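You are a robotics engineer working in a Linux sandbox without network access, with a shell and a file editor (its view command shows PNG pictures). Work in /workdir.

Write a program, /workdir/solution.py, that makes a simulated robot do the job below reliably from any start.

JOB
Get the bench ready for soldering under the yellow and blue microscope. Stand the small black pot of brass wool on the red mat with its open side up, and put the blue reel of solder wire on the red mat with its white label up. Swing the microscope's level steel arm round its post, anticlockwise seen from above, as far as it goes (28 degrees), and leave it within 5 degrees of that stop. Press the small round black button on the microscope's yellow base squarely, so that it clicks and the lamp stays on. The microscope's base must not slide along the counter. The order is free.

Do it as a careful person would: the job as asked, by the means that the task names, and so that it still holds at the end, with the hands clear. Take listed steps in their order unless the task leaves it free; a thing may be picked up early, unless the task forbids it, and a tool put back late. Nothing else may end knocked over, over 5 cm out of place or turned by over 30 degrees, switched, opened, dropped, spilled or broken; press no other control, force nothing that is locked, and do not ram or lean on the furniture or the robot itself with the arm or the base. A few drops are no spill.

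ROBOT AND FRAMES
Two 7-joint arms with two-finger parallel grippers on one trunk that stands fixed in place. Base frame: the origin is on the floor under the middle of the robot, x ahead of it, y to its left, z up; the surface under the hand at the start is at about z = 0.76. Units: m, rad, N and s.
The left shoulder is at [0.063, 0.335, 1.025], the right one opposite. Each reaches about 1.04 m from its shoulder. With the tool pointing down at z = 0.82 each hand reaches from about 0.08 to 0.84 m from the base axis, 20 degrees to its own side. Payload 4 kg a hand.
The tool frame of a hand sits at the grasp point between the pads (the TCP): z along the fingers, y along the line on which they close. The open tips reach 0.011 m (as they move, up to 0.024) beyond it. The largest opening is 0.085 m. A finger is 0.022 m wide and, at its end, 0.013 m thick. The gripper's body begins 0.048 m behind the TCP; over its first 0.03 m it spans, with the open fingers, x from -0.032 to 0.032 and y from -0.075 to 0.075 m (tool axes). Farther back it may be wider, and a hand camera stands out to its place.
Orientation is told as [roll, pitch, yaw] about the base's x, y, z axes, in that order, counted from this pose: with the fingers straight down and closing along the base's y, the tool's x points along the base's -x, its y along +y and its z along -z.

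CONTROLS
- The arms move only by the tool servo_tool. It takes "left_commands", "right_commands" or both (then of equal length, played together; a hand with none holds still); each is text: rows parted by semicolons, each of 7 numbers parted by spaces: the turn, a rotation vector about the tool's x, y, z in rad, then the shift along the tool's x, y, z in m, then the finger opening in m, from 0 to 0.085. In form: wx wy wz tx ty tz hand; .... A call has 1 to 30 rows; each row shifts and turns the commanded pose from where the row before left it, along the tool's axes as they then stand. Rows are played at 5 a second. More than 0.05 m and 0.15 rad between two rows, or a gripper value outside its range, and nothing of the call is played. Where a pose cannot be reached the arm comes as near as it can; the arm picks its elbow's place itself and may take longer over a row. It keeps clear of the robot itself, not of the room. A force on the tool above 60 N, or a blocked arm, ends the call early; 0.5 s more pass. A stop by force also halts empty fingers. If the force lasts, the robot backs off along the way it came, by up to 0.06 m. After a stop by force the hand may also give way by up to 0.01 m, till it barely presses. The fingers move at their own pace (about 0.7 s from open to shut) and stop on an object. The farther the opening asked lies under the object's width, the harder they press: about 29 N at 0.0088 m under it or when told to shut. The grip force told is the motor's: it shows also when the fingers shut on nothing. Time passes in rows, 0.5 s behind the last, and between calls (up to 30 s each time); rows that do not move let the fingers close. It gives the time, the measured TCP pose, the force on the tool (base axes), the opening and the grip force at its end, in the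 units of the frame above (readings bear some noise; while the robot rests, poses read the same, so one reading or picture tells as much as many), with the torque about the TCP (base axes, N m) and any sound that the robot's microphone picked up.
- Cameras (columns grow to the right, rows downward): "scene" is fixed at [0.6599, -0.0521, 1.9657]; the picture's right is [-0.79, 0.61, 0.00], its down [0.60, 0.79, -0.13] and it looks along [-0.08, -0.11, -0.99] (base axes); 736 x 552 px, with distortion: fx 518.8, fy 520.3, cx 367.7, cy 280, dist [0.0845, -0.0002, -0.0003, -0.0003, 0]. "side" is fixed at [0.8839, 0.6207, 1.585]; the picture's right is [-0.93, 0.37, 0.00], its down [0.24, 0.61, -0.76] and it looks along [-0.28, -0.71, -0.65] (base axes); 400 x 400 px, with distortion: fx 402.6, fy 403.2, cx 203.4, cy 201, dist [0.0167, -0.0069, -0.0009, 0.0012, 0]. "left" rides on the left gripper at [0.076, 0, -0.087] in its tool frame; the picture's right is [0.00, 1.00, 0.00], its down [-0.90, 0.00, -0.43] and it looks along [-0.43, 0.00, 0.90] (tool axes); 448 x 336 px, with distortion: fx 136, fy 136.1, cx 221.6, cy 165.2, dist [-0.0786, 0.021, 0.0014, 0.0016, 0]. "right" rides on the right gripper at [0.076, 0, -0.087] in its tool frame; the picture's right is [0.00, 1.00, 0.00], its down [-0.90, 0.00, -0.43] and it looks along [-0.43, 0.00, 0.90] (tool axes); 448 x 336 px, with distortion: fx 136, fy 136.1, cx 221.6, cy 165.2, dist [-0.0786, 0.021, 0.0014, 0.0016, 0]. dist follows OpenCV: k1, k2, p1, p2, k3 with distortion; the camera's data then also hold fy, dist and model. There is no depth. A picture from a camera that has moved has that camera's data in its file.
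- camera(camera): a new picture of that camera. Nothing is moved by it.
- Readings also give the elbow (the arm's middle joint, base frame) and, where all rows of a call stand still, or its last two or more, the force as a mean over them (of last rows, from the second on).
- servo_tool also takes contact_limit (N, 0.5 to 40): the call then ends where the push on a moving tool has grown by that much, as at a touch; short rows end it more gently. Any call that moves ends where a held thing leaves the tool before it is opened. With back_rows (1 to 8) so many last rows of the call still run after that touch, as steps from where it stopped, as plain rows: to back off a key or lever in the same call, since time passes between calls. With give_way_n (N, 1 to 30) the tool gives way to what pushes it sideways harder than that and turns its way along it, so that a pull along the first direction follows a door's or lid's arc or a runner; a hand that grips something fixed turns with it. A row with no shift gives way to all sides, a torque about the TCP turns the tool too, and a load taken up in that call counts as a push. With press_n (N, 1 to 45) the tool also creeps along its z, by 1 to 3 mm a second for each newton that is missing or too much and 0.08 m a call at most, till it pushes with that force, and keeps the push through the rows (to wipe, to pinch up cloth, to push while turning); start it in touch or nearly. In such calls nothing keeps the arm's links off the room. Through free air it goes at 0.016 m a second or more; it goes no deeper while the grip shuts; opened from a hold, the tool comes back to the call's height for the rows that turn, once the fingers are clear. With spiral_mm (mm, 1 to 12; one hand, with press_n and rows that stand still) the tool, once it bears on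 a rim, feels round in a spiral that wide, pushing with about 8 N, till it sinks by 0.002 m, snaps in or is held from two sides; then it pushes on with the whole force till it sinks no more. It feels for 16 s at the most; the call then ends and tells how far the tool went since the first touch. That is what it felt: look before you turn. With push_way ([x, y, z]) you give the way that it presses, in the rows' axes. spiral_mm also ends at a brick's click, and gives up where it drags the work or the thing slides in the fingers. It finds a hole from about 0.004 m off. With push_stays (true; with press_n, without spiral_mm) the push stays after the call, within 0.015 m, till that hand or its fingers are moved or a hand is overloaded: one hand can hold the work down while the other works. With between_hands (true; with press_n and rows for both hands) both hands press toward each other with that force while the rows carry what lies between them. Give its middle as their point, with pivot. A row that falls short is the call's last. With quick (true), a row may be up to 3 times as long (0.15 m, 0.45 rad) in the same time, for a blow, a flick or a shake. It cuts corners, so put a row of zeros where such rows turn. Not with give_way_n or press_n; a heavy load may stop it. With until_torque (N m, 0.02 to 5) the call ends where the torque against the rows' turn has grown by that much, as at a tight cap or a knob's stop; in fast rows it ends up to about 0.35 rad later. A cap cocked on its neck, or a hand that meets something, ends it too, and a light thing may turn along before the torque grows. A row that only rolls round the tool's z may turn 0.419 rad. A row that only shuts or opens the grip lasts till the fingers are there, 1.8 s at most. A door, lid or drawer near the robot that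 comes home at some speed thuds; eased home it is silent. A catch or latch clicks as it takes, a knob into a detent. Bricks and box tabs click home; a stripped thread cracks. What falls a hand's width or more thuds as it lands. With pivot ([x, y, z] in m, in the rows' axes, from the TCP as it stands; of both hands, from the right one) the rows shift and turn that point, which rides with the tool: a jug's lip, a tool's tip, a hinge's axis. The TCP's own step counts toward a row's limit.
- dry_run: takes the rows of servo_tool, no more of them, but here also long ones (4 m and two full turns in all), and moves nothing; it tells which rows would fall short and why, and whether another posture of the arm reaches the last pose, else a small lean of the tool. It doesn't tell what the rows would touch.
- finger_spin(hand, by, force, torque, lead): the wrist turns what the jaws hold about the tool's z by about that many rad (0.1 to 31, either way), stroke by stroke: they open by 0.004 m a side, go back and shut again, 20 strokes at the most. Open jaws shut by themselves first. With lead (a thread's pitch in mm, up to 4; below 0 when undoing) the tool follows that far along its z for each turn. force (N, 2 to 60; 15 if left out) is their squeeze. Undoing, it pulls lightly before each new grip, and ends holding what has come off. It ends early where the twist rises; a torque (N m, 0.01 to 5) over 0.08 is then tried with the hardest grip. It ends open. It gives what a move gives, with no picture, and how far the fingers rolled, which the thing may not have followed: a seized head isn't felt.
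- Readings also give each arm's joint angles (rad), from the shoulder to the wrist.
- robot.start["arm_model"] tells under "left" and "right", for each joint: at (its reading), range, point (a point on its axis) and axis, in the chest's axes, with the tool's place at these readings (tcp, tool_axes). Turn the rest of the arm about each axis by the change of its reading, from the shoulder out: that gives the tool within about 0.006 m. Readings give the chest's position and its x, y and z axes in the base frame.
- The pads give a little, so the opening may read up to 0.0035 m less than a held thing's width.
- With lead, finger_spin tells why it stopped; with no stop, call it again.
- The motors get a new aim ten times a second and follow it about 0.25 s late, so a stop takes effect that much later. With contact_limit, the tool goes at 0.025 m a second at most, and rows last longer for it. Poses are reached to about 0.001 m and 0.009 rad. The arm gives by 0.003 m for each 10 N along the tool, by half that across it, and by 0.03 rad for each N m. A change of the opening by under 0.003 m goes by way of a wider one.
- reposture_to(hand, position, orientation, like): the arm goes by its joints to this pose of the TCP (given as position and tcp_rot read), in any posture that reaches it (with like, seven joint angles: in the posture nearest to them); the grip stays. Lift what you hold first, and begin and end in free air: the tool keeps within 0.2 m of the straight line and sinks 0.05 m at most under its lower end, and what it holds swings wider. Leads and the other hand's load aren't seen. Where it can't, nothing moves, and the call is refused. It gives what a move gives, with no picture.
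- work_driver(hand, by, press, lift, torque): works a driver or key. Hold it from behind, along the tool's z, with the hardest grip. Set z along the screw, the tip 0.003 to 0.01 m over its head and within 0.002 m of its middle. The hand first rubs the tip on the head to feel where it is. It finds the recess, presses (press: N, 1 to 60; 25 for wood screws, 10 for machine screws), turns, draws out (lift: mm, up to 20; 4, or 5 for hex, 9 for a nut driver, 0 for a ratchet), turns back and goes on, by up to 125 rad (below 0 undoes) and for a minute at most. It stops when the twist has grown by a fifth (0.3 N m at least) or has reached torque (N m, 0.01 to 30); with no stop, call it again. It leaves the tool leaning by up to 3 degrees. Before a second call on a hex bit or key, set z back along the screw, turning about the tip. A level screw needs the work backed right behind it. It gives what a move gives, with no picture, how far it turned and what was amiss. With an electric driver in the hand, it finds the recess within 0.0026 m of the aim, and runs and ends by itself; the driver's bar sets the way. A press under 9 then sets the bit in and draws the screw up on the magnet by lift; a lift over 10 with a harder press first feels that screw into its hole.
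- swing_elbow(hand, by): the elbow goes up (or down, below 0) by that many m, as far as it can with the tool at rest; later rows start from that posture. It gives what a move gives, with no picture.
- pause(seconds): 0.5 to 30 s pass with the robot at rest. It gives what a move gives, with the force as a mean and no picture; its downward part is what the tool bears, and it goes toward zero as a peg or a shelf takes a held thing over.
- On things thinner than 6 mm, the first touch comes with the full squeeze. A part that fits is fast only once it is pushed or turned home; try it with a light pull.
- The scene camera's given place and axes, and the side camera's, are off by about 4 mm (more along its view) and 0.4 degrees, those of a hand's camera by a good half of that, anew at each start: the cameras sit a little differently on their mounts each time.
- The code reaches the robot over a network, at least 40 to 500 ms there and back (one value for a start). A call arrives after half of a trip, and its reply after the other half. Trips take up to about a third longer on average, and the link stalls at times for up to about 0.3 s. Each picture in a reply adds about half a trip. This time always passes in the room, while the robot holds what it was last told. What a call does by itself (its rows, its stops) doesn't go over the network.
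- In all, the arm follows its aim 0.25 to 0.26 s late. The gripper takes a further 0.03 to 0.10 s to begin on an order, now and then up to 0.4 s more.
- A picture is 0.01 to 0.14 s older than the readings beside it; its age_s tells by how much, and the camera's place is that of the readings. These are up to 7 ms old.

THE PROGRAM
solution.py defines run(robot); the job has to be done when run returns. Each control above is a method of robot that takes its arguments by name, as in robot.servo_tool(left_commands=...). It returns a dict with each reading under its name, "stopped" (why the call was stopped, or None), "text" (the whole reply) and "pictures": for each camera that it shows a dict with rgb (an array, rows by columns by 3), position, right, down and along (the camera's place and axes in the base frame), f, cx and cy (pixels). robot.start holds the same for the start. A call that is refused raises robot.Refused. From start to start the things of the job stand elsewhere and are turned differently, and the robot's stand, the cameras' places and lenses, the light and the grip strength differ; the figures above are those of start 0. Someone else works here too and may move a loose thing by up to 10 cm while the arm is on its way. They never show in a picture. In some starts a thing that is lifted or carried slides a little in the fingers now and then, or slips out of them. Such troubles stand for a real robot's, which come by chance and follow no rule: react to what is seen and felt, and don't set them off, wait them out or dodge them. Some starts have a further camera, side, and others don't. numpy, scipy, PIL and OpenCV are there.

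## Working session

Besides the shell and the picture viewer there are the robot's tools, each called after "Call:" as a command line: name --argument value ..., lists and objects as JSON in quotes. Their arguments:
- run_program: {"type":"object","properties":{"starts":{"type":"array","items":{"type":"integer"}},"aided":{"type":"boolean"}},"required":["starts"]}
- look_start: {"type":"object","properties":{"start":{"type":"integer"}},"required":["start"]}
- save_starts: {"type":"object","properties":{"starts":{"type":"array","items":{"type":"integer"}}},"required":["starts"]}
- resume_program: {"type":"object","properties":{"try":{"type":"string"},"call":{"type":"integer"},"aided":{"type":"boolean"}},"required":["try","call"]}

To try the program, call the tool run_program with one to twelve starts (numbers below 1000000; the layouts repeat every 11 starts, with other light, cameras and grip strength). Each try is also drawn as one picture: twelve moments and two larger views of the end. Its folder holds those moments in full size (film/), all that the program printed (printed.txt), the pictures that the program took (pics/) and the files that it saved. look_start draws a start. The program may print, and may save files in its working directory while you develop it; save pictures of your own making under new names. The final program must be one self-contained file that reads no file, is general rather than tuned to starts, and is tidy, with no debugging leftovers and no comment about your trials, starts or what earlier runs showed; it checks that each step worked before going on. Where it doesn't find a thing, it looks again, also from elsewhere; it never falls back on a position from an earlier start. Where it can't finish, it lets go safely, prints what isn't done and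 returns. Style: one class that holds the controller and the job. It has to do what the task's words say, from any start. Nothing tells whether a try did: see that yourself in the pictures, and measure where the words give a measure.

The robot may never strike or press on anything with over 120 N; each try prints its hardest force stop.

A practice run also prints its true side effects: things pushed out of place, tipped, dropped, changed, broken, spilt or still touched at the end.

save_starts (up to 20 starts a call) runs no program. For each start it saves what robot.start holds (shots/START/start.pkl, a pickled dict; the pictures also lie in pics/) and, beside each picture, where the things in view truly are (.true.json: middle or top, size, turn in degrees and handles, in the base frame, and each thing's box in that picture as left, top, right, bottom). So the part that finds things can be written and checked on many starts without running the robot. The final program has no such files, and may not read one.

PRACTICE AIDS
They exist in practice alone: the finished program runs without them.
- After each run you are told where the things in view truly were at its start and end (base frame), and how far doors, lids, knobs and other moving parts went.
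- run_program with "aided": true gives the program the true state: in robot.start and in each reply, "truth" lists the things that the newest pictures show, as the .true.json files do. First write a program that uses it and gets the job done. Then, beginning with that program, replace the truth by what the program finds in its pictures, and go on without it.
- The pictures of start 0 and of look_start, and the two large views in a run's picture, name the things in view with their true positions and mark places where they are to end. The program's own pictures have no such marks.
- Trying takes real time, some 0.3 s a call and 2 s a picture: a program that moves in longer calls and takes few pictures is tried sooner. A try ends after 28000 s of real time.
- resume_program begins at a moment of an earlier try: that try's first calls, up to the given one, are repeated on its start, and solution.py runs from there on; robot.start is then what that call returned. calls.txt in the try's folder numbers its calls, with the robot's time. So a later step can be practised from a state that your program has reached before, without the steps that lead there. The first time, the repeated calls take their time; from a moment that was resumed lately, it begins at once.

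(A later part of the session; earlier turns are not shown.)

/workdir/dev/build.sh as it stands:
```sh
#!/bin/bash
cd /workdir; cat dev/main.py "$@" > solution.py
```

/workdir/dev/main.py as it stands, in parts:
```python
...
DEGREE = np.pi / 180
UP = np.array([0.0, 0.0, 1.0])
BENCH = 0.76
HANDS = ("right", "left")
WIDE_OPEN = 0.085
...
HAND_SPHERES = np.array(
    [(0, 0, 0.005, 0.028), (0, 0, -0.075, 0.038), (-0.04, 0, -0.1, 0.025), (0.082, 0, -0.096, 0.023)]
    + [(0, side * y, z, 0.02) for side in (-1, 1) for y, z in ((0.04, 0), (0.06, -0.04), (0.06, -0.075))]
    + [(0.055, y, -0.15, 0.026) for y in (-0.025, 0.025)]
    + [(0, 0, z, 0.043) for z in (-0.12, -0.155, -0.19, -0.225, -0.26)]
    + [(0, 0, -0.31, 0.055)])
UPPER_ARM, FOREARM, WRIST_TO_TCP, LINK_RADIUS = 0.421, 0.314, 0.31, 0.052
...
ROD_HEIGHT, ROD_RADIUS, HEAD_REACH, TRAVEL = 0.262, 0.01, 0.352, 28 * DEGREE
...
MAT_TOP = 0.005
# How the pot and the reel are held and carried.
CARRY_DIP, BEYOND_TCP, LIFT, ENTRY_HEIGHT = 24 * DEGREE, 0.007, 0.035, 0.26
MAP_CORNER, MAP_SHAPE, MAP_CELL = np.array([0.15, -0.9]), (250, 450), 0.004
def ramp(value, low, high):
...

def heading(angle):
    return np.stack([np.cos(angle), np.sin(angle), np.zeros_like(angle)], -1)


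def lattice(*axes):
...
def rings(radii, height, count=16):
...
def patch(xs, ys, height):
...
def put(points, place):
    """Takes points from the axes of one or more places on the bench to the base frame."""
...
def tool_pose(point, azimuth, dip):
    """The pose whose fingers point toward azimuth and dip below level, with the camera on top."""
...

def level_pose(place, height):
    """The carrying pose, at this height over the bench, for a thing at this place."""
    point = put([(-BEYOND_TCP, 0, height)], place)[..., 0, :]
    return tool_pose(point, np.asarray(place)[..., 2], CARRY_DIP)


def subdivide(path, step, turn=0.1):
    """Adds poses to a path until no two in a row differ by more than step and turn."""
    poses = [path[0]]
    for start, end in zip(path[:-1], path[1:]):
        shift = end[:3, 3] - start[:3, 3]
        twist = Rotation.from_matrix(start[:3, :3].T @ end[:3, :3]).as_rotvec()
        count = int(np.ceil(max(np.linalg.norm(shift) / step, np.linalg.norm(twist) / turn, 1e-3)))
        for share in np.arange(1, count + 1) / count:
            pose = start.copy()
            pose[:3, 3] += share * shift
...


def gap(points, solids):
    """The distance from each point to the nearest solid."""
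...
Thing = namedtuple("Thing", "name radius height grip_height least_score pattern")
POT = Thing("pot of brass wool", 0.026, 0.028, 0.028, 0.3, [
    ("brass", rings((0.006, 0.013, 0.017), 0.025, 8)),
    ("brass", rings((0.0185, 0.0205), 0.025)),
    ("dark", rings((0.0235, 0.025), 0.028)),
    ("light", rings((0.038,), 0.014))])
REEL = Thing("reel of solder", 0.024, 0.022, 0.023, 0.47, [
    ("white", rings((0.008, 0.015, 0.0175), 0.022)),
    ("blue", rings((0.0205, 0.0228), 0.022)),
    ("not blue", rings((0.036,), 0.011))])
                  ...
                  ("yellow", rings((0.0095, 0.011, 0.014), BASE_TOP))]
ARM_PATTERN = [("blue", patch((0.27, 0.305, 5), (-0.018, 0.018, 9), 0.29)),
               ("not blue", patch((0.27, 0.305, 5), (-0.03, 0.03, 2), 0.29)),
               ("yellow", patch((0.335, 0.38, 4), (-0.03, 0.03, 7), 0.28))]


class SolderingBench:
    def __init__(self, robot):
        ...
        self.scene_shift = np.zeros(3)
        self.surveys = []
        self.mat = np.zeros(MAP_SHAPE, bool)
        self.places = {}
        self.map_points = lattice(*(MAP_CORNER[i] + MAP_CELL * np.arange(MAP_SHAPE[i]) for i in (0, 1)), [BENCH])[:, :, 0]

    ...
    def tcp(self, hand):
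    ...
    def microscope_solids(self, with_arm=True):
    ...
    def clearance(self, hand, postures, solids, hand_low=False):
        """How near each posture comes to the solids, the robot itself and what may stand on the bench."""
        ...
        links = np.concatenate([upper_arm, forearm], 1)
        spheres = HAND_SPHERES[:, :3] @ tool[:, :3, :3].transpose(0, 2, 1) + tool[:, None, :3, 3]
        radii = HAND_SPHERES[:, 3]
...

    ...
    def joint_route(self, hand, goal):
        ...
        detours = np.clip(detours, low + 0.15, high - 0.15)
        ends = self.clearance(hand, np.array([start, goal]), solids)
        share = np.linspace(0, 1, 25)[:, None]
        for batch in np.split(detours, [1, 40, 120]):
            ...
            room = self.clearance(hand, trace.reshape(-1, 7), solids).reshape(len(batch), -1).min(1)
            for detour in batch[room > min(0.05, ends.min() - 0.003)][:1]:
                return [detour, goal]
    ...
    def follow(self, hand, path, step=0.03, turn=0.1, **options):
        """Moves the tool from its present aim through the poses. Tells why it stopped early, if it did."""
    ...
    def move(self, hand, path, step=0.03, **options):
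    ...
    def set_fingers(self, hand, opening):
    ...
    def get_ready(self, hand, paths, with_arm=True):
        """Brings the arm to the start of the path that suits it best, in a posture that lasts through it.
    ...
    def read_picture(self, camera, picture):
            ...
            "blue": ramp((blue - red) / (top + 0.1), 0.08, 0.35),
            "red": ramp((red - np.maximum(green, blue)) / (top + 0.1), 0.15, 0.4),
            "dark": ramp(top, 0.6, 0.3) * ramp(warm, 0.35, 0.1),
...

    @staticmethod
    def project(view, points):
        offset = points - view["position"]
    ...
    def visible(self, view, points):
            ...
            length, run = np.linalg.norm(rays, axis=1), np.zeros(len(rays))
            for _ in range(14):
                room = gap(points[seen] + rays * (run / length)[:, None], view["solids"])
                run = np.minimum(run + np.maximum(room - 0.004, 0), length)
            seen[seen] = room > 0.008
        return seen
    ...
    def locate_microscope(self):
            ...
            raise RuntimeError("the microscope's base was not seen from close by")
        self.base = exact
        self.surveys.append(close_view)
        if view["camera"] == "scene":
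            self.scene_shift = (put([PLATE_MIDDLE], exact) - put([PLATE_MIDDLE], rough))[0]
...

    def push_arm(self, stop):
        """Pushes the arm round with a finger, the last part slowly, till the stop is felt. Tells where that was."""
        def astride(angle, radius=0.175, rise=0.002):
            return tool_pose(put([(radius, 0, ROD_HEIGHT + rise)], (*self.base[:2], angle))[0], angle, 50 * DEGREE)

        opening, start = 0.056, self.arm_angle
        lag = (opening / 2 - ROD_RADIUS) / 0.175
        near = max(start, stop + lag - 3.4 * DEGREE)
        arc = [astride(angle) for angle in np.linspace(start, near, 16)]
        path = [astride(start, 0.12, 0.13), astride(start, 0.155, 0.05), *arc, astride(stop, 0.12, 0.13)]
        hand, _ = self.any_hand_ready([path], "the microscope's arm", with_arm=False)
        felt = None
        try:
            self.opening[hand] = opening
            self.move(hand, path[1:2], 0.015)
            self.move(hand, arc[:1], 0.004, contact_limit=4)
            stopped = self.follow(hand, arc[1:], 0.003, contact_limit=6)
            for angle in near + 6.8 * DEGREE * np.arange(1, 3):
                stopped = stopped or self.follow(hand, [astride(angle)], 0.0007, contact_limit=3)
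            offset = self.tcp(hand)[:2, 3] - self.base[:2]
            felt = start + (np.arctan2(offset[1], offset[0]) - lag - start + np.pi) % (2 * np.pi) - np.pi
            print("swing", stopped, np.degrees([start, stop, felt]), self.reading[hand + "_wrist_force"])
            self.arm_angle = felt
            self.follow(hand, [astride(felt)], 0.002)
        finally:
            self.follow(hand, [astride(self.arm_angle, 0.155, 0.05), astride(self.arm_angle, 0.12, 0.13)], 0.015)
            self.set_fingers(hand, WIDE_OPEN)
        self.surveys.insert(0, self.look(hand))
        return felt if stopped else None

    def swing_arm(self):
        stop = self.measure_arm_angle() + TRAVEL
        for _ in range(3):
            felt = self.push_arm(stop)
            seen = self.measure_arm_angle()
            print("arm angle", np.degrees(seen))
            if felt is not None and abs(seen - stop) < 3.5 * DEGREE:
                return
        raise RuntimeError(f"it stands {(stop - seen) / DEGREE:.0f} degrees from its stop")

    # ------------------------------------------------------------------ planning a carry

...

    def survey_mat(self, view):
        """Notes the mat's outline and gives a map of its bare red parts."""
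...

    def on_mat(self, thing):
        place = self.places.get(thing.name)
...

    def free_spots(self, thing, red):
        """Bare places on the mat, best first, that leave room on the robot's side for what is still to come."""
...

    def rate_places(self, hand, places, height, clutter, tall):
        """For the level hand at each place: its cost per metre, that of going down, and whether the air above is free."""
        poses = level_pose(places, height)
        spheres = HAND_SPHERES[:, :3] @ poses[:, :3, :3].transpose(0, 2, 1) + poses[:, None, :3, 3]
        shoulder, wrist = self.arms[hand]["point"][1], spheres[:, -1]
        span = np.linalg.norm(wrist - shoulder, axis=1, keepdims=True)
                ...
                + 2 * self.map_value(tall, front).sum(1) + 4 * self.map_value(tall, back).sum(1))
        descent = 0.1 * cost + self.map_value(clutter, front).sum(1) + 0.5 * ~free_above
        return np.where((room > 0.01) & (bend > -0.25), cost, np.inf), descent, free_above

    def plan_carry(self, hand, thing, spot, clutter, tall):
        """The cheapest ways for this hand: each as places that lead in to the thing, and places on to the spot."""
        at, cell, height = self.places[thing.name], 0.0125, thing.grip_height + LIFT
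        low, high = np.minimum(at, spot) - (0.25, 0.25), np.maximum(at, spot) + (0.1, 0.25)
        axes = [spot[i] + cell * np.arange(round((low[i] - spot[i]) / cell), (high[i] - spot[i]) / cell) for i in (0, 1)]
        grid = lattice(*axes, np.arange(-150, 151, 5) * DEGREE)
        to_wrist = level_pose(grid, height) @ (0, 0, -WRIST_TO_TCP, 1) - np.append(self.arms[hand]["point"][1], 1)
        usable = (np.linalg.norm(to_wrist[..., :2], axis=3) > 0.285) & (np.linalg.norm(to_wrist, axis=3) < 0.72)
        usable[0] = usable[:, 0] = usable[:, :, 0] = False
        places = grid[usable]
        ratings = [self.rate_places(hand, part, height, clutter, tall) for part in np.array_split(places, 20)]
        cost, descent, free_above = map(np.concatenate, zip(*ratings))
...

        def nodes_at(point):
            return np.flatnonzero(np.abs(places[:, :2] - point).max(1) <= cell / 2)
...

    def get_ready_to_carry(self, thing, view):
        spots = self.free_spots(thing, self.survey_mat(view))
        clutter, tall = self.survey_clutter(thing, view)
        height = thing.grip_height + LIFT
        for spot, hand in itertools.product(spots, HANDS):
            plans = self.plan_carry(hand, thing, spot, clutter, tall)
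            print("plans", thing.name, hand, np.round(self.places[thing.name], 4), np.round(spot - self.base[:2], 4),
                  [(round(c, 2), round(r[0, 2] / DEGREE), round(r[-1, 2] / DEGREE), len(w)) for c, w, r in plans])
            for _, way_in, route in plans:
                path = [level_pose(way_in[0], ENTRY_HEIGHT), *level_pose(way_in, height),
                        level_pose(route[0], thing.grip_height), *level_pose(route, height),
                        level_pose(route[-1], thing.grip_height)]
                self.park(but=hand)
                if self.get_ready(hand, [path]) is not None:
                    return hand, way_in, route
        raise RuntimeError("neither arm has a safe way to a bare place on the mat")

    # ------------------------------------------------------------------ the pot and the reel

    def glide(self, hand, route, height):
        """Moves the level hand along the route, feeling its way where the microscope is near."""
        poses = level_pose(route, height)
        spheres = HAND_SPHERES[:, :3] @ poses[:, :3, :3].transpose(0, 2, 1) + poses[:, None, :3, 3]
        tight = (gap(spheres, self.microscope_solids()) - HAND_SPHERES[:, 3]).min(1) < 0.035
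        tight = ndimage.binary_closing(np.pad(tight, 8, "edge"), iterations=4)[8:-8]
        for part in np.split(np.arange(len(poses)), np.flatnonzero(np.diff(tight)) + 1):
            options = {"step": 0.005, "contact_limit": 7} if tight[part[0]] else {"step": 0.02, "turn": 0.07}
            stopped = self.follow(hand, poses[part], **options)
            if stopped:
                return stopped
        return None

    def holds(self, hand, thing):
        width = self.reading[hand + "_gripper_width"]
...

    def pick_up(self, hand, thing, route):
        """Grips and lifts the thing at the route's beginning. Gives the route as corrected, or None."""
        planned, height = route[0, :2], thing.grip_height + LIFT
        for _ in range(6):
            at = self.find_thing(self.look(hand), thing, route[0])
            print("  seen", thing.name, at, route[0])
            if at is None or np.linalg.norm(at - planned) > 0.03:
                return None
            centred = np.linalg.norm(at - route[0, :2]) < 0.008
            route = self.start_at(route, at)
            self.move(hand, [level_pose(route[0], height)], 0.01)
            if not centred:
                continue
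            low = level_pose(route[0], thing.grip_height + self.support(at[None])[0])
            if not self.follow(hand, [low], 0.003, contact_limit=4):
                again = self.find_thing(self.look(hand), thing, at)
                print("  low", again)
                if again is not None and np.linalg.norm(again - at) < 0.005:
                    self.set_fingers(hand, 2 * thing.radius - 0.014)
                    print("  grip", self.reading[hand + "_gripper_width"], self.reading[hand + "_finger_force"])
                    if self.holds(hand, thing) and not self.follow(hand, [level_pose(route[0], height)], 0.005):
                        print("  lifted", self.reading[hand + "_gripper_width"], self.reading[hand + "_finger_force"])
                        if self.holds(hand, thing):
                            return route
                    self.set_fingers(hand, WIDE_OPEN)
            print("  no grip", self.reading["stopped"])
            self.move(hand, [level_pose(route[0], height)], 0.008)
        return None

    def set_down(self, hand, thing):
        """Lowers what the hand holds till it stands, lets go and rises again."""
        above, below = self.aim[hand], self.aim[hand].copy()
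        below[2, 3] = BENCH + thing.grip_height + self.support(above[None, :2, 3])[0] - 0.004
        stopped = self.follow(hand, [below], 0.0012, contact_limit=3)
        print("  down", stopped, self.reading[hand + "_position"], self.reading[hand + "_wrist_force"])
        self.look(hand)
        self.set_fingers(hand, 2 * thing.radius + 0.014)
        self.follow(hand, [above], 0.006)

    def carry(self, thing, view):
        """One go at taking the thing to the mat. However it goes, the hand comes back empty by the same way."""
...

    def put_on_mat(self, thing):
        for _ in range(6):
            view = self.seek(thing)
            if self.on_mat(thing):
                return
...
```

View /workdir/view/a.png

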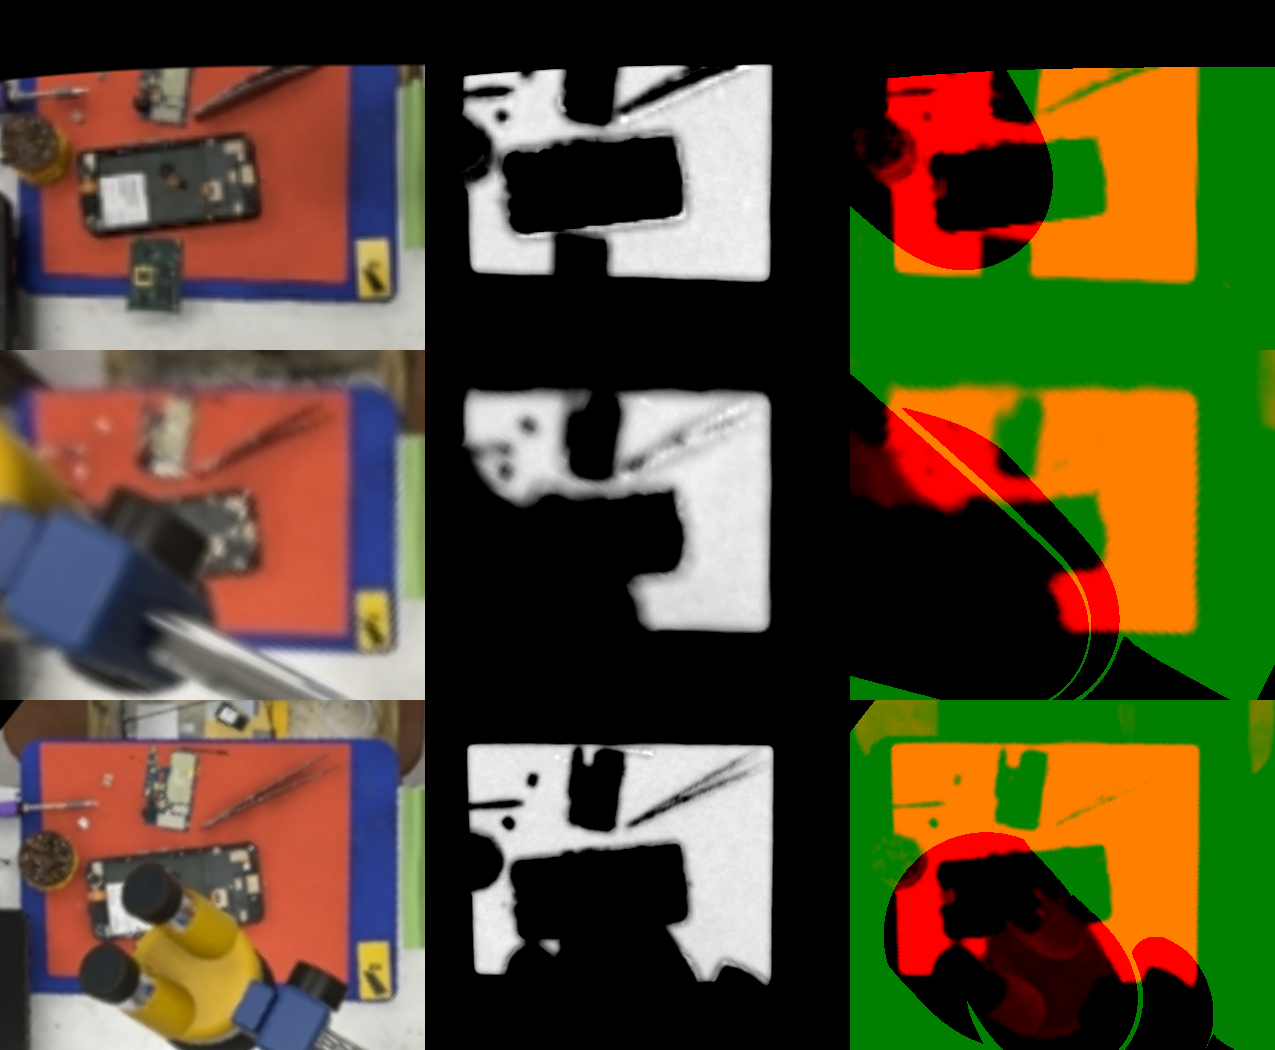

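```bash
cd /workdir/dev; python - <<'E'
import re
s=open('main.py').read()
def rep(a,b,cnt=1):
    global s
    assert s.count(a)>=1,a
    s=s.replace(a,b)
def between(a,b,new):
    global s
    i=s.index(a); j=s.index(b,i); s=s[:i]+new+s[j:]
rep('''CARRY_DIP, BEYOND_TCP, LIFT, ENTRY_HEIGHT = 24 * DEGREE, 0.007, 0.035, 0.26''','''CARRY_DIP, BEYOND_TCP, STAND_OFF = 23 * DEGREE, 0.007, 0.055
BENCH_LIFT, MAT_LIFT, ENTRY_HEIGHT = 0.035, 0.02, 0.26''')
rep('0.026, 0.028, 0.028, 0.3','0.026, 0.028, 0.025, 0.3')
between('ARM_PATTERN =','\n\nclass','''ARM_PATTERN = [
    ("blue", np.concatenate([patch((0.27, 0.3, 4), (-0.02, 0.02, 9), height) for height in (0.25, 0.27, 0.293)])),
    ("yellow", np.concatenate([rings((0.02, 0.032, 0.038), height) for height in (0.24, 0.28)]) + (HEAD_REACH, 0, 0))]
''')
between('def level_pose','def subdivide','''def level_pose(place, height):
    """The carrying pose, at this height over the bench, for a thing at this place."""
    point = put([(-BEYOND_TCP, 0, 0)], place)[..., 0, :] + np.multiply.outer(height, UP)
    return tool_pose(point, np.asarray(place)[..., 2], CARRY_DIP)


def behind(place, distance):
    return place - distance * heading(place[..., 2])


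def hand_spheres(poses):
    return HAND_SPHERES[:, :3] @ poses[:, :3, :3].transpose(0, 2, 1) + poses[:, None, :3, 3]


''')
rep('HAND_SPHERES[:, :3] @ tool[:, :3, :3].transpose(0, 2, 1) + tool[:, None, :3, 3]','hand_spheres(tool)')
rep('''        spheres = HAND_SPHERES[:, :3] @ poses[:, :3, :3].transpose(0, 2, 1) + poses[:, None, :3, 3]
        shoulder''','''        spheres = hand_spheres(poses)
        shoulder''')
rep('''"red": ramp((red - np.maximum(green, blue)) / (top + 0.1), 0.15, 0.4)''','''"red": ramp((red - np.maximum(green, blue)) / (top + 0.1), 0.3, 0.5)''')
rep('''            for _ in range(14):
                room = gap(points[seen] + rays * (run / length)[:, None], view["solids"])
                run = np.minimum(run + np.maximum(room - 0.004, 0), length)
            seen[seen] = room > 0.008''','''            for _ in range(24):
                room = gap(points[seen] + rays * (run / length)[:, None], view["solids"])
                run = np.minimum(run + room, length)
            seen[seen] = run >= length''')
rep('''        ends = self.clearance(hand, np.array([start, goal]), solids)
''','''        needed = np.clip(self.clearance(hand, np.array([start, goal]), solids).min() - 0.003, 0.008, 0.05)
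''')
rep('room > min(0.05, ends.min() - 0.003)','room > needed')
rep('''        self.surveys = []
        self.mat = np.zeros(MAP_SHAPE, bool)
''','''        self.close_view = None
        self.mat = np.zeros(MAP_SHAPE, bool)
        self.bare_mat = self.to_mat = None
''')
rep('''        self.base = exact
        self.surveys.append(close_view)
''','''        self.base, self.close_view = exact, close_view
''')
between('    def push_arm','    # ------------------------------------------------------------------ planning','''    def push_arm(self, stop):
        """Pushes the arm round with a finger, the last part step by step. Tells whether the stop was felt."""
        def astride(angle, radius=0.175, rise=0.002):
            return tool_pose(put([(radius, 0, ROD_HEIGHT + rise)], (*self.base[:2], angle))[0], angle, 50 * DEGREE)

        def push(angle):
            self.reading = self.robot.pause(seconds=0.5)
            return -np.dot(self.reading[hand + "_mean force"], heading(angle + np.pi / 2))

        start, opening, lead = self.arm_angle, 0.056, 5 * DEGREE
        steps = stop + lead + np.arange(-2.4, 3.5, 0.3) * DEGREE
        arc = [astride(angle) for angle in np.linspace(start, steps[0], 16)]
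        path = [astride(start, 0.12, 0.13), astride(start, 0.155, 0.05), *arc, astride(stop, 0.12, 0.13)]
        hand, _ = self.any_hand_ready([path], "the microscope's arm", with_arm=False)
        try:
            self.opening[hand] = opening
            self.move(hand, path[1:2], 0.015)
            self.move(hand, arc[:1], 0.004, contact_limit=5)
            idle = push(start)
            self.move(hand, arc[1:], 0.003)
            for angle in steps:
                self.move(hand, [astride(angle)])
                force = push(angle) - idle
                print("  swing", round(np.degrees(angle - lead - start), 2), round(force, 2))
                if force > 2.0:
                    return True
            return False
        finally:
            offset = self.tcp(hand)[:2, 3] - self.base[:2]
            self.arm_angle = angle = max(start, start + wrap(np.arctan2(offset[1], offset[0]) - lead - start))
            self.follow(hand, [astride(angle)], 0.003)
            self.follow(hand, [astride(angle, 0.155, 0.05), astride(angle, 0.12, 0.13)], 0.015)
            self.set_fingers(hand, WIDE_OPEN)

    def resting_arm_angle(self):
        """The arm may drift back a little from its stop, so it is watched until it stands still."""
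        angle = self.measure_arm_angle()
        for _ in range(10):
            self.reading = self.robot.pause(seconds=4)
            earlier, angle = angle, self.measure_arm_angle()
            print("  arm angle", np.degrees(angle), self.reading["t"])
            if abs(angle - earlier) < 0.2 * DEGREE:
                break
        return angle

    def swing_arm(self):
        stop = self.measure_arm_angle() + TRAVEL
        for _ in range(3):
            felt = self.push_arm(stop)
            short = wrap(stop - self.resting_arm_angle())
            print("short", np.degrees(short))
            if felt and short < 5 * DEGREE:
                return
        raise RuntimeError(f"it rests {short / DEGREE:.1f} degrees from where its stop should be")

''')
rep('''def heading(angle):''','''def wrap(angle):
    return (angle + np.pi) % (2 * np.pi) - np.pi


def heading(angle):''')
between('    def survey_mat','    def on_mat','''    def survey_mat(self):
        """Notes the mat's outline and its bare red parts."""
        near_head = self.disc(put([(HEAD_REACH, 0, 0)], (*self.base[:2], self.arm_angle))[0, :2], 0.3)
        views = [self.close_view]
        for view in self.overviews():
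            views.append(view)
            red = self.chart(views, "red", MAT_TOP)
            solid = ndimage.binary_opening((red > 0.5) & near_head, iterations=2)
            labels, count = ndimage.label(ndimage.binary_dilation(solid, iterations=5))
            areas = ndimage.sum(solid, labels, range(count + 1)) * MAP_CELL ** 2
            if areas.max() > 0.008:
                break
        else:
            raise RuntimeError("the red mat was not found")
        cells = np.argwhere(solid & (labels == areas.argmax()))[:, ::-1]
        outline = cv2.boxPoints(cv2.minAreaRect(cells.astype(np.float32))).round().astype(np.int32)
        self.mat = cv2.fillConvexPoly(np.zeros(MAP_SHAPE, np.uint8), outline, 1) > 0
        self.to_mat = ndimage.distance_transform_edt(~self.mat) * MAP_CELL
        self.bare_mat = red * (self.to_mat < 0.01)

''')
between('    def free_spots','    def rate_places','''    def free_spots(self, thing):
        """Bare places on the mat, best first, that leave room on the robot's side for what is still to come."""
        other = REEL if thing is POT else POT
        cells, step = np.argwhere(self.mat), MAP_CELL / 2
        low, high = MAP_CORNER + MAP_CELL * (cells.min(0) - 3), MAP_CORNER + MAP_CELL * (cells.max(0) + 3)
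        points = lattice(np.arange(low[0], high[0], step), np.arange(low[1], high[1], step))
        room = (ndimage.distance_transform_edt(self.map_value(self.bare_mat, points) > 0.5) - 0.5) * step
        points, room = points[room > 0.02], room[room > 0.02]
        distance = np.linalg.norm(points - self.base[:2], axis=1)
        slack, spacing = np.minimum(room - thing.radius, 0.006), thing.radius + other.radius + 0.003
        if self.on_mat(other):
            merit = slack = np.minimum(slack, np.linalg.norm(points - self.places[other.name], axis=1) - spacing)
        else:
            apart = np.linalg.norm(points[:, None] - points, axis=2) - spacing
            shared = np.minimum(apart, room - other.radius) - 0.02 * (distance > distance[:, None])
            merit = np.minimum(slack, shared.max(1, initial=-1))
        spots = []
        for index in np.argsort(0.08 * distance - merit):
            if slack[index] > -0.002 and all(np.linalg.norm(points[index] - spot) > 0.008 for spot in spots):
                spots.append(points[index])
        return spots[:3]

    def survey_clutter(self, thing, view):
        """Maps of all that lies on the bench besides the thing, and of that part of it which may be tall."""
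        bare = ndimage.binary_opening(self.chart([view, self.close_view], "bare", 0.0) > 0.5)
        front_edge = ndimage.median_filter(bare.argmax(0), 75)
        clutter = ~bare & (np.arange(MAP_SHAPE[0])[:, None] > front_edge + 1) & (self.to_mat > 0.05)
        clutter &= ~self.disc(self.places[thing.name], thing.radius + 0.022)
        for other in (POT, REEL):
            if other is not thing and other.name in self.places:
                clutter |= self.disc(self.places[other.name], other.radius + 0.004)
        tall = ndimage.binary_opening(clutter & ~self.on_base(self.map_points, 0.01), iterations=3)
        return [ndimage.gaussian_filter(chart.astype(float), 0.01 / MAP_CELL) for chart in (clutter, tall)]

    def hover(self, thing, places):
        """The poses in which the thing is carried: lower at the mat, to pass under the microscope's ring light."""
        lift = np.interp(self.map_value(self.to_mat - 0.05, places), (-0.05, 0), (MAT_LIFT, BENCH_LIFT))
        return level_pose(places, thing.grip_height + lift)

''')
rep('''def rate_places(self, hand, places, height, clutter, tall):''','''def rate_places(self, hand, thing, places, clutter, tall):''')
rep('''        poses = level_pose(places, height)
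        spheres = hand_spheres''','''        poses = self.hover(thing, places)
        spheres = hand_spheres''')
between('    def plan_carry','        places = grid[usable]','''    def plan_carry(self, hand, thing, spot, clutter, tall):
        """The cheapest ways for this hand: each as places that lead in behind the thing, and places on to the spot."""
        at, cell, azimuths = self.places[thing.name], 0.0125, np.arange(-150, 151, 5) * DEGREE
        low, high = np.minimum(at, spot) - (0.25, 0.25), np.maximum(at, spot) + (0.1, 0.25)
        grid = lattice(np.arange(low[0], high[0], cell), np.arange(low[1], high[1], cell), azimuths)
        to_wrist = level_pose(grid, thing.grip_height)[..., :3, :] @ (0, 0, -WRIST_TO_TCP, 1) - self.arms[hand]["point"][1]
        usable = (np.linalg.norm(to_wrist[..., :2], axis=3) > 0.285) & (np.linalg.norm(to_wrist, axis=3) < 0.725)
        usable[0] = usable[:, 0] = usable[:, :, 0] = False
''')
rep('self.rate_places(hand, part, height, clutter, tall)','self.rate_places(hand, thing, part, clutter, tall)')
between('        def nodes_at','    @staticmethod\n    def start_at','''        def nodes(exact):
            row, column = np.round((exact[:, :2] - low) / cell).astype(int).T
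            return node[row, column, np.arange(len(azimuths))]

        def value(values, exact):
            return np.append(values, np.inf)[nodes(exact)]

        def trace(index, previous, ending):
            route = [index]
            while previous[route[-1]] >= 0:
                route.append(previous[route[-1]])
            route = np.pad(np.concatenate([places[route], ending]), ((3, 3), (0, 0)), "edge")
            return ndimage.gaussian_filter1d(route, 1.5, axis=0, mode="nearest")

        starts, goals = (lattice(point[:1], point[1:], azimuths)[0, 0] for point in (at, spot))
        entries, gates = behind(starts, STAND_OFF), behind(goals, STAND_OFF)
        to_air, toward_air, _ = dijkstra(graph, False, np.flatnonzero(free_above & np.isfinite(cost)), True, min_only=True)
        arrival = value(to_air + descent, gates) + self.rate_places(hand, thing, goals, clutter, tall)[1] + value(0 * to_air, goals)
        end = np.argmin(np.nan_to_num(arrival, nan=np.inf))
        if not np.isfinite(arrival[end]):
            return []
        to_goal, toward_goal = dijkstra(graph, False, nodes(gates)[end], True)
        total = value(to_goal + descent, starts) + value(to_air + 0.5 * descent + 0.5 * ~free_above, entries)
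        last_leg = np.linspace(gates[end], goals[end], 5)[1:]
        return [(total[i], self.start_at(trace(nodes(entries)[i], toward_air, last_leg[:0]), entries[i, :2])[::-1],
                 self.start_at(trace(nodes(starts)[i], toward_goal, last_leg), at))
                for i in np.argsort(total)[:10:2] if total[i] < min(total.min() + 1, 15)]

''')
rep('''        descent = 0.1 * cost + self.map_value(clutter, front).sum(1) + 0.5 * ~free_above''','''        descent = 0.1 * cost + self.map_value(clutter, front).sum(1)''')
rep('''arrival = value(to_air + descent, gates) + self.rate_places(hand, thing, goals, clutter, tall)[1] + value(0 * to_air, goals)
        end = np.argmin(np.nan_to_num(arrival, nan=np.inf))''','''arrival = value(to_air + descent, gates) + value(descent, goals)
        end = arrival.argmin()''')
between('    def get_ready_to_carry','    def holds','''    def get_ready_to_carry(self, thing, view):
        clutter, tall = self.survey_clutter(thing, view)
        for hand, spot in itertools.product(HANDS, self.free_spots(thing)):
            plans = self.plan_carry(hand, thing, spot, clutter, tall)
            print("plans", thing.name, hand, np.round(self.places[thing.name], 4), np.round(spot - self.base[:2], 4),
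                  [(round(float(c), 2), round(r[0, 2] / DEGREE), round(r[-1, 2] / DEGREE), len(w)) for c, w, r in plans])
            for _, way_in, route in plans:
                path = [level_pose(way_in[0], ENTRY_HEIGHT), *self.hover(thing, way_in),
                        level_pose(route[0], thing.grip_height), *self.hover(thing, route),
                        level_pose(route[-1], thing.grip_height)]
                self.park(but=hand)
                if self.get_ready(hand, [path]) is not None:
                    return hand, way_in, route
        raise RuntimeError("neither arm has a safe way to a bare place on the mat")

    # ------------------------------------------------------------------ the pot and the reel

    def glide(self, hand, thing, route):
        """Moves the level hand along the route, feeling its way where the microscope is near."""
        poses = self.hover(thing, route)
        tight = (gap(hand_spheres(poses), self.microscope_solids()) - HAND_SPHERES[:, 3]).min(1) < 0.035
        tight = ndimage.binary_closing(np.pad(tight, 8, "edge"), iterations=4)[8:-8]
        for part in np.split(np.arange(len(poses)), np.flatnonzero(np.diff(tight)) + 1):
            options = {"step": 0.005, "contact_limit": 7} if tight[part[0]] else {"step": 0.02, "turn": 0.07}
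            stopped = self.follow(hand, poses[part], **options)
            if stopped:
                return stopped
        return None

''')
between('    def pick_up','    def put_on_mat','''    def pick_up(self, hand, thing, route):
        """From behind the route's beginning, grips and lifts the thing. Gives the route as corrected, or None."""
        planned = route[0, :2]
        for _ in range(3):
            at = self.find_thing(self.look(hand), thing, route[0])
            print("  seen", thing.name, at, route[0])
            if at is None or np.linalg.norm(at - planned) > 0.025:
                return None
            route = self.start_at(route, at)
            back, above = self.hover(thing, np.array([behind(route[0], STAND_OFF), route[0]]))
            low = level_pose(route[0], thing.grip_height + self.support(at[None])[0])
            self.move(hand, [back, above], 0.012)
            if not self.follow(hand, [low], 0.003, contact_limit=4):
                again = self.find_thing(self.look(hand), thing, at)
                print("  low", again)
                if again is not None and np.linalg.norm(again - at) < 0.006:
                    self.set_fingers(hand, 2 * thing.radius - 0.014)
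                    print("  grip", self.reading[hand + "_gripper_width"], self.reading[hand + "_finger_force"])
                    if self.holds(hand, thing) and not self.follow(hand, [above], 0.005) and self.holds(hand, thing):
                        return route
                    self.set_fingers(hand, WIDE_OPEN)
            print("  no grip", self.reading["stopped"])
            self.move(hand, [above, back], 0.008)
        return None

    def set_down(self, hand, thing):
        """Lowers what the hand holds till it stands, lets go and rises again."""
        above, below = self.aim[hand], self.aim[hand].copy()
        below[2, 3] = BENCH + thing.grip_height + self.support(above[None, :2, 3])[0] - 0.004
        stopped = self.follow(hand, [below], 0.001, contact_limit=3.5)
        print("  down", stopped, self.reading[hand + "_position"], self.reading[hand + "_wrist_force"])
        self.look(hand)
        self.set_fingers(hand, 2 * thing.radius + 0.01)
        self.follow(hand, [above], 0.005)

    def carry(self, thing, view):
        """One go at taking the thing to the mat. However it goes, the hand comes back empty by the same way."""
        hand, way_in, route = self.get_ready_to_carry(thing, view)
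        way_back = way_in[::-1]
        try:
            self.opening[hand] = WIDE_OPEN
            self.move(hand, [level_pose(way_in[0], 0.1)], 0.025)
            if self.follow(hand, self.hover(thing, way_in[:1]), 0.005, contact_limit=5) or self.glide(hand, thing, way_in):
                return
            route = self.pick_up(hand, thing, route)
            if route is None:
                return
            way_back = np.concatenate([route[::-1], way_back])
            self.look(hand)
            stopped = self.glide(hand, thing, route)
            print("  carried", stopped, self.reading[hand + "_gripper_width"], self.reading[hand + "_position"])
            self.look(hand)
            if self.holds(hand, thing) and not stopped:
                self.set_down(hand, thing)
        finally:
            self.come_back(hand, thing, way_back)

    def come_back(self, hand, thing, way):
        """Backs out along the way and rises. A thing still held is put down where the way ends."""
        def rest_of(way):
            return way[np.abs(self.hover(thing, way) - self.aim[hand]).sum((1, 2)).argmin():]

        self.places.pop(thing.name, None)
        if not self.holds(hand, thing):
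            self.set_fingers(hand, WIDE_OPEN)
            way = rest_of(way)
            self.glide(hand, thing, way[:9])
            print("  left at", self.find_thing(self.look(hand), thing, way[0]))
        if all(self.glide(hand, thing, rest_of(way)) for _ in range(3)):
            raise RuntimeError(f"the {hand} hand is caught on its way back")
        if self.holds(hand, thing):
            self.set_down(hand, thing)
        self.follow(hand, [level_pose(way[-1], ENTRY_HEIGHT)], 0.025)
        self.set_fingers(hand, WIDE_OPEN)

    def seek(self, thing):
        """Looks for the thing from one camera after another. Gives the first picture."""
        views = []
        for view in self.overviews():
            views.append(view)
            self.find_thing(view, REEL if thing is POT else POT)
            if self.find_thing(view, thing) is not None or thing.name in self.places:
                return views[0]
        raise RuntimeError("it was not found standing the right way up")

''')
rep('''    def put_on_mat(self, thing):
''','''    def put_on_mat(self, thing):
        if self.bare_mat is None:
            self.survey_mat()
''')
open('main.py','w').write(s)
E
./build.sh; python -c "import sys; sys.path.insert(0,'/workdir'); import solution"
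```

```text
(no output)
```

Call:
run_program --starts '[0,3]' --aided true

```text
start 0: the program ran to its end; ended at 361 s after 185 calls; force stops 0; side effects: none; picture: runs/010_start0/film.png
truly, at the start (base frame, m): brass wool pot middle [0.432, -0.174, 0.774], turned 128.0 degrees; red silicone mat middle [0.887, 0.064, 0.764], turned 90.0 degrees; solder reel middle [0.261, -0.11, 0.771], turned 28.0 degrees; microscope arm middle [0.724, -0.173, 1.021], turned to 0.0 degrees (shut 0.0, open 28.0); microscope lamp key middle [0.59, -0.175, 0.783], slid to -0.0 (shut 0.0, open 0.002); microscope stand middle [0.65, -0.235, 0.93], turned 90.0 degrees; stock bottle cap middle [0.52, -0.485, 0.894], turned 90.0 degrees; brass wool middle [0.432, -0.174, 0.779], slid to -0.0 (shut 0.0, open 0.011); white parts tray middle [0.535, 0.09, 0.766], turned 90.0 degrees; blue precision screwdriver middle [0.565, -0.025, 0.763], turned 178.0 degrees; holder's sprung jaw middle [0.635, 0.089, 0.776], slid to 0.0027 (shut 0.0, open 0.036); gold precision screwdriver middle [0.565, -0.047, 0.763], turned -180.0 degrees; navy donor board middle [0.635, 0.061, 0.769], turned 90.0 degrees; green scrap tray middle [0.535, 0.2, 0.766], turned 90.0 degrees; alcohol stock bottle middle [0.52, -0.485, 0.829], turned 90.0 degrees; board holder middle [0.635, 0.08, 0.769], turned 90.0 degrees
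truly, at the end (base frame, m): brass wool pot middle [0.889, -0.021, 0.779], turned 73.0 degrees; red silicone mat middle [0.887, 0.064, 0.764], turned 90.0 degrees; solder reel middle [0.825, -0.012, 0.776], turned -62.0 degrees; microscope arm middle [0.674, -0.132, 1.021], turned to 23.7 degrees (shut 0.0, open 28.0); microscope lamp key middle [0.59, -0.175, 0.783], slid to -0.0 (shut 0.0, open 0.002); microscope stand middle [0.65, -0.235, 0.93], turned 90.0 degrees; stock bottle cap middle [0.52, -0.485, 0.894], turned 90.0 degrees
truly, parts that move: microscope arm turns from 0 (shut) to 28 (open) degrees: 0 at the start, 0 to 28 on the way, 23.7 at the end; microscope lamp key slides from 0 (shut) to 2 (open) mm: -0 at the start, -0 to 1.2 on the way, -0 at the end; brass wool slides from 0 (shut) to 11 (open) mm: -0 at the start, -0 to -0 on the way, -0 at the end; holder's sprung jaw slides from 0 (shut) to 36 (open) mm: 2.7 at the start, 2.7 to 2.7 on the way, 2.7 at the end; focus knob turns from 0 (shut) to 300 (open) degrees: -0 at the start, -0 to -0 on the way, -0 at the end; meter dial turns from 0 (shut) to 90 (open) degrees: 0 at the start, 0 to 0 on the way, 0 at the end; microscope head slides from 0 (shut) to 40 (open) mm: -0 at the start, -0 to -0 on the way, -0 at the end; steel tweezers arm turns from 0 (shut) to 6 (open) degrees: 0 at the start, 0 to 0 on the way, 0 at the end
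0.5, 1.4]
lamp True 1.3053178
Done: switching the lamp on.
  swing 25.6 0.49
  swing 25.9 0.41
  swing 26.2 0.25
  swing 26.5 0.37
  swing 26.8 0.25
  swing 27.1 0.5
  swing 27.4 0.25
  swing 27.7 0.67
  swing 28.0 0.49
  swing 28.3 0.48
  swing 28.6 0.4
  swing 28.9 0.84
  swing 29.2 2.49
  arm angle 62.771768908054156 137.8
  arm angle 61.996693596861604 142.6
  arm angle 61.83258580121404 147.4
short 4.247833759392387
Done: swinging the microscope's arm.
    score reel of solder scene 0.81 [ 0.2754 -0.1054]
    score pot of brass wool scene 0.61 [ 0.4355 -0.1743]
plans pot of brass wool right [ 0.4355 -0.1743] [0.2824 0.2499] [(1.59, 80, 25, 7), (1.78, -65, 25, 7), (1.89, -75, 25, 7), (1.96, -60, 25, 7), (2.03, -80, 25, 7)]
    score pot of brass wool right 0.7 [ 0.4325 -0.1763]
  seen pot of brass wool [ 0.43249166 -0.17629607] [ 0.43549166 -0.17434488  1.39616589]
    score pot of brass wool right 0.9 [ 0.4324 -0.1773]
  low [ 0.43240127 -0.17729607]
  grip 0.0503 28.3
  carried None 0.0503 [0.8791, -0.0263, 0.8042]
  down stopped in row 19 (right hand): the force on the tool changed by as much as was asked; the commanded pose now lies on the row's line, as far along as the tool got [0.8794, -0.0251, 0.791] [1.3, 0.0, 0.8]
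    score pot of brass wool right 0.49 [ 0.8879 -0.0212]
  left at [ 0.88787636 -0.02122848]
    score reel of solder scene 0.81 [ 0.2754 -0.1054]
    score pot of brass wool scene 0.43 [ 0.89   -0.0206]
Done: putting the pot on the mat.
    score pot of brass wool scene 0.43 [ 0.89   -0.0206]
    score reel of solder scene 0.82 [ 0.2754 -0.1054]
plans reel of solder right [ 0.2754 -0.1054] [0.2244 0.2479] [(1.36, -50, 25, 7), (1.44, 115, 25, 7), (1.65, 105, 25, 7), (1.79, -60, 25, 7), (1.86, 120, 25, 7)]
    score reel of solder right 0.86 [ 0.2729 -0.1044]
  seen reel of solder [ 0.27286331 -0.10444187] [ 0.27544991 -0.10540492  2.00712864]
    score reel of solder right 0.93 [ 0.2732 -0.1054]
  low [ 0.27318602 -0.10544187]
  grip 0.0476 28.5
  carried None 0.0476 [0.822, -0.0276, 0.8029]
  down stopped in row 20 (right hand): the force on the tool changed by as much as was asked; the commanded pose now lies on the row's line, as far along as the tool got [0.8231, -0.0276, 0.7876] [-0.2, 0.4, 0.3]
    score reel of solder right 0.67 [ 0.833  -0.0246]
  left at [ 0.83299892 -0.02455682]
    score pot of brass wool scene 0.45 [ 0.89   -0.0206]
    score reel of solder scene 0.65 [ 0.8338 -0.0242]
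Done: putting the reel on the mat.

start 3: the program ran to its end; ended at 402 s after 187 calls; force stops 0; side effects: none; picture: runs/010_start3/film.png
truly, at the start (base frame, m): brass wool pot middle [0.351, -0.118, 0.774], turned -11.0 degrees; red silicone mat middle [0.937, 0.114, 0.764], turned 90.0 degrees; solder reel middle [0.468, -0.192, 0.771], turned 98.0 degrees; microscope arm middle [0.774, -0.123, 1.021], turned to 0.0 degrees (shut 0.0, open 28.0); microscope lamp key middle [0.64, -0.125, 0.783], slid to -0.0 (shut 0.0, open 0.002); microscope stand middle [0.7, -0.185, 0.93], turned 90.0 degrees; stock bottle cap middle [0.57, -0.435, 0.894], turned 90.0 degrees; brass wool middle [0.351, -0.118, 0.779], slid to -0.0 (shut 0.0, open 0.011); alcohol stock bottle middle [0.57, -0.435, 0.829], turned 90.0 degrees
truly, at the end (base frame, m): brass wool pot middle [0.939, 0.028, 0.779], turned 59.0 degrees; red silicone mat middle [0.937, 0.114, 0.764], turned 90.0 degrees; solder reel middle [0.887, 0.022, 0.784], turned 156.0 degrees; microscope arm middle [0.724, -0.082, 1.021], turned to 23.7 degrees (shut 0.0, open 28.0); microscope lamp key middle [0.64, -0.125, 0.783], slid to -0.0 (shut 0.0, open 0.002); microscope stand middle [0.7, -0.185, 0.93], turned 90.0 degrees; stock bottle cap middle [0.57, -0.435, 0.894], turned 90.0 degrees
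truly, parts that move: microscope arm turns from 0 (shut) to 28 (open) degrees: 0 at the start, 0 to 28 on the way, 23.7 at the end; microscope lamp key slides from 0 (shut) to 2 (open) mm: -0 at the start, -0 to 1.2 on the way, -0 at the end; brass wool slides from 0 (shut) to 11 (open) mm: -0 at the start, -0 to -0 on the way, -0 at the end; meter dial turns from 0 (shut) to 90 (open) degrees: 0 at the start, 0 to 0 on the way, 0 at the end; focus knob turns from 0 (shut) to 300 (open) degrees: -0 at the start, -0 to -0 on the way, -0 at the end; holder's sprung jaw slides from 0 (shut) to 36 (open) mm: 2.7 at the start, 2.7 to 2.7 on the way, 2.7 at the end; microscope head slides from 0 (shut) to 40 (open) mm: -0 at the start, -0 to -0 on the way, -0 at the end; steel tweezers arm turns from 0 (shut) to 6 (open) degrees: 0 at the start, 0 to 0 on the way, 0 at the end
e 1.2772589
Done: switching the lamp on.
  swing 25.6 0.28
  swing 25.9 0.27
  swing 26.2 0.38
  swing 26.5 0.29
  swing 26.8 0.4
  swing 27.1 0.83
  swing 27.4 0.46
  swing 27.7 0.34
  swing 28.0 0.62
  swing 28.3 0.46
  swing 28.6 0.71
  swing 28.9 0.46
  swing 29.2 0.77
  swing 29.5 0.33
  swing 29.8 2.73
  arm angle 62.38318193873614 166.7
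  arm angle 61.868673536154944 172.0
  arm angle 61.86643272682745 177.4
short 3.740744852763769
Done: swinging the microscope's arm.
    score reel of solder scene 0.72 [ 0.4701 -0.1824]
    score pot of brass wool scene 0.64 [ 0.3552 -0.122 ]
plans pot of brass wool right [ 0.3552 -0.122 ] [0.2824 0.2477] [(1.62, -45, 25, 7), (1.73, -55, 25, 7), (1.93, -40, 25, 7), (2.06, -70, 25, 7), (2.34, -80, 25, 7)]
    score pot of brass wool right 0.66 [ 0.3526 -0.1201]
  seen pot of brass wool [ 0.35255078 -0.12014853] [ 0.35519937 -0.122      -0.78530065]
    score pot of brass wool right 0.85 [ 0.3516 -0.1198]
  low [ 0.35158862 -0.11983819]
  grip 0.0507 22.0
  carried None 0.0507 [0.9288, 0.024, 0.8062]
  down stopped in row 20 (right hand): the force on the tool changed by as much as was asked; the commanded pose now lies on the row's line, as far along as the tool got [0.9287, 0.0239, 0.79] [0.8, -0.1, 0.4]
    score pot of brass wool right 0.49 [0.9354 0.0265]
  left at [0.93539038 0.02647743]
    score reel of solder scene 0.72 [ 0.4701 -0.1824]
    score pot of brass wool scene 0.31 [0.9364 0.0236]
Done: putting the pot on the mat.
    score pot of brass wool scene 0.31 [0.9363 0.0236]
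    score reel of solder scene 0.72 [ 0.4701 -0.1824]
plans reel of solder right [ 0.4701 -0.1824] [0.2224 0.2477] [(0.98, -35, 25, 7), (0.99, -45, 25, 7), (1.02, -55, 25, 7), (1.06, -30, 25, 7), (1.14, 70, 25, 7)]
    score reel of solder right 0.83 [ 0.4681 -0.1816]
  seen reel of solder [ 0.46810398 -0.18156943] [ 0.47008929 -0.18238469 -0.61009694]
    score reel of solder right 0.96 [ 0.4685 -0.1816]
  low [ 0.46847968 -0.18156943]
  grip 0.0472 21.6
  carried None 0.0472 [0.8689, 0.0236, 0.8039]
  down stopped in row 12 (right hand): the force on the tool changed by as much as was asked; the commanded pose now lies on the row's line, as far along as the tool got [0.8686, 0.0236, 0.7955] [0.4, -0.6, 1.9]
    score reel of solder right 0.51 [0.8774 0.0277]
  left at [0.87737383 0.02771799]
    score pot of brass wool scene 0.41 [0.942  0.0257]
    score reel of solder scene 0.48 [0.8769 0.0254]
Done: putting the reel on the mat.
```

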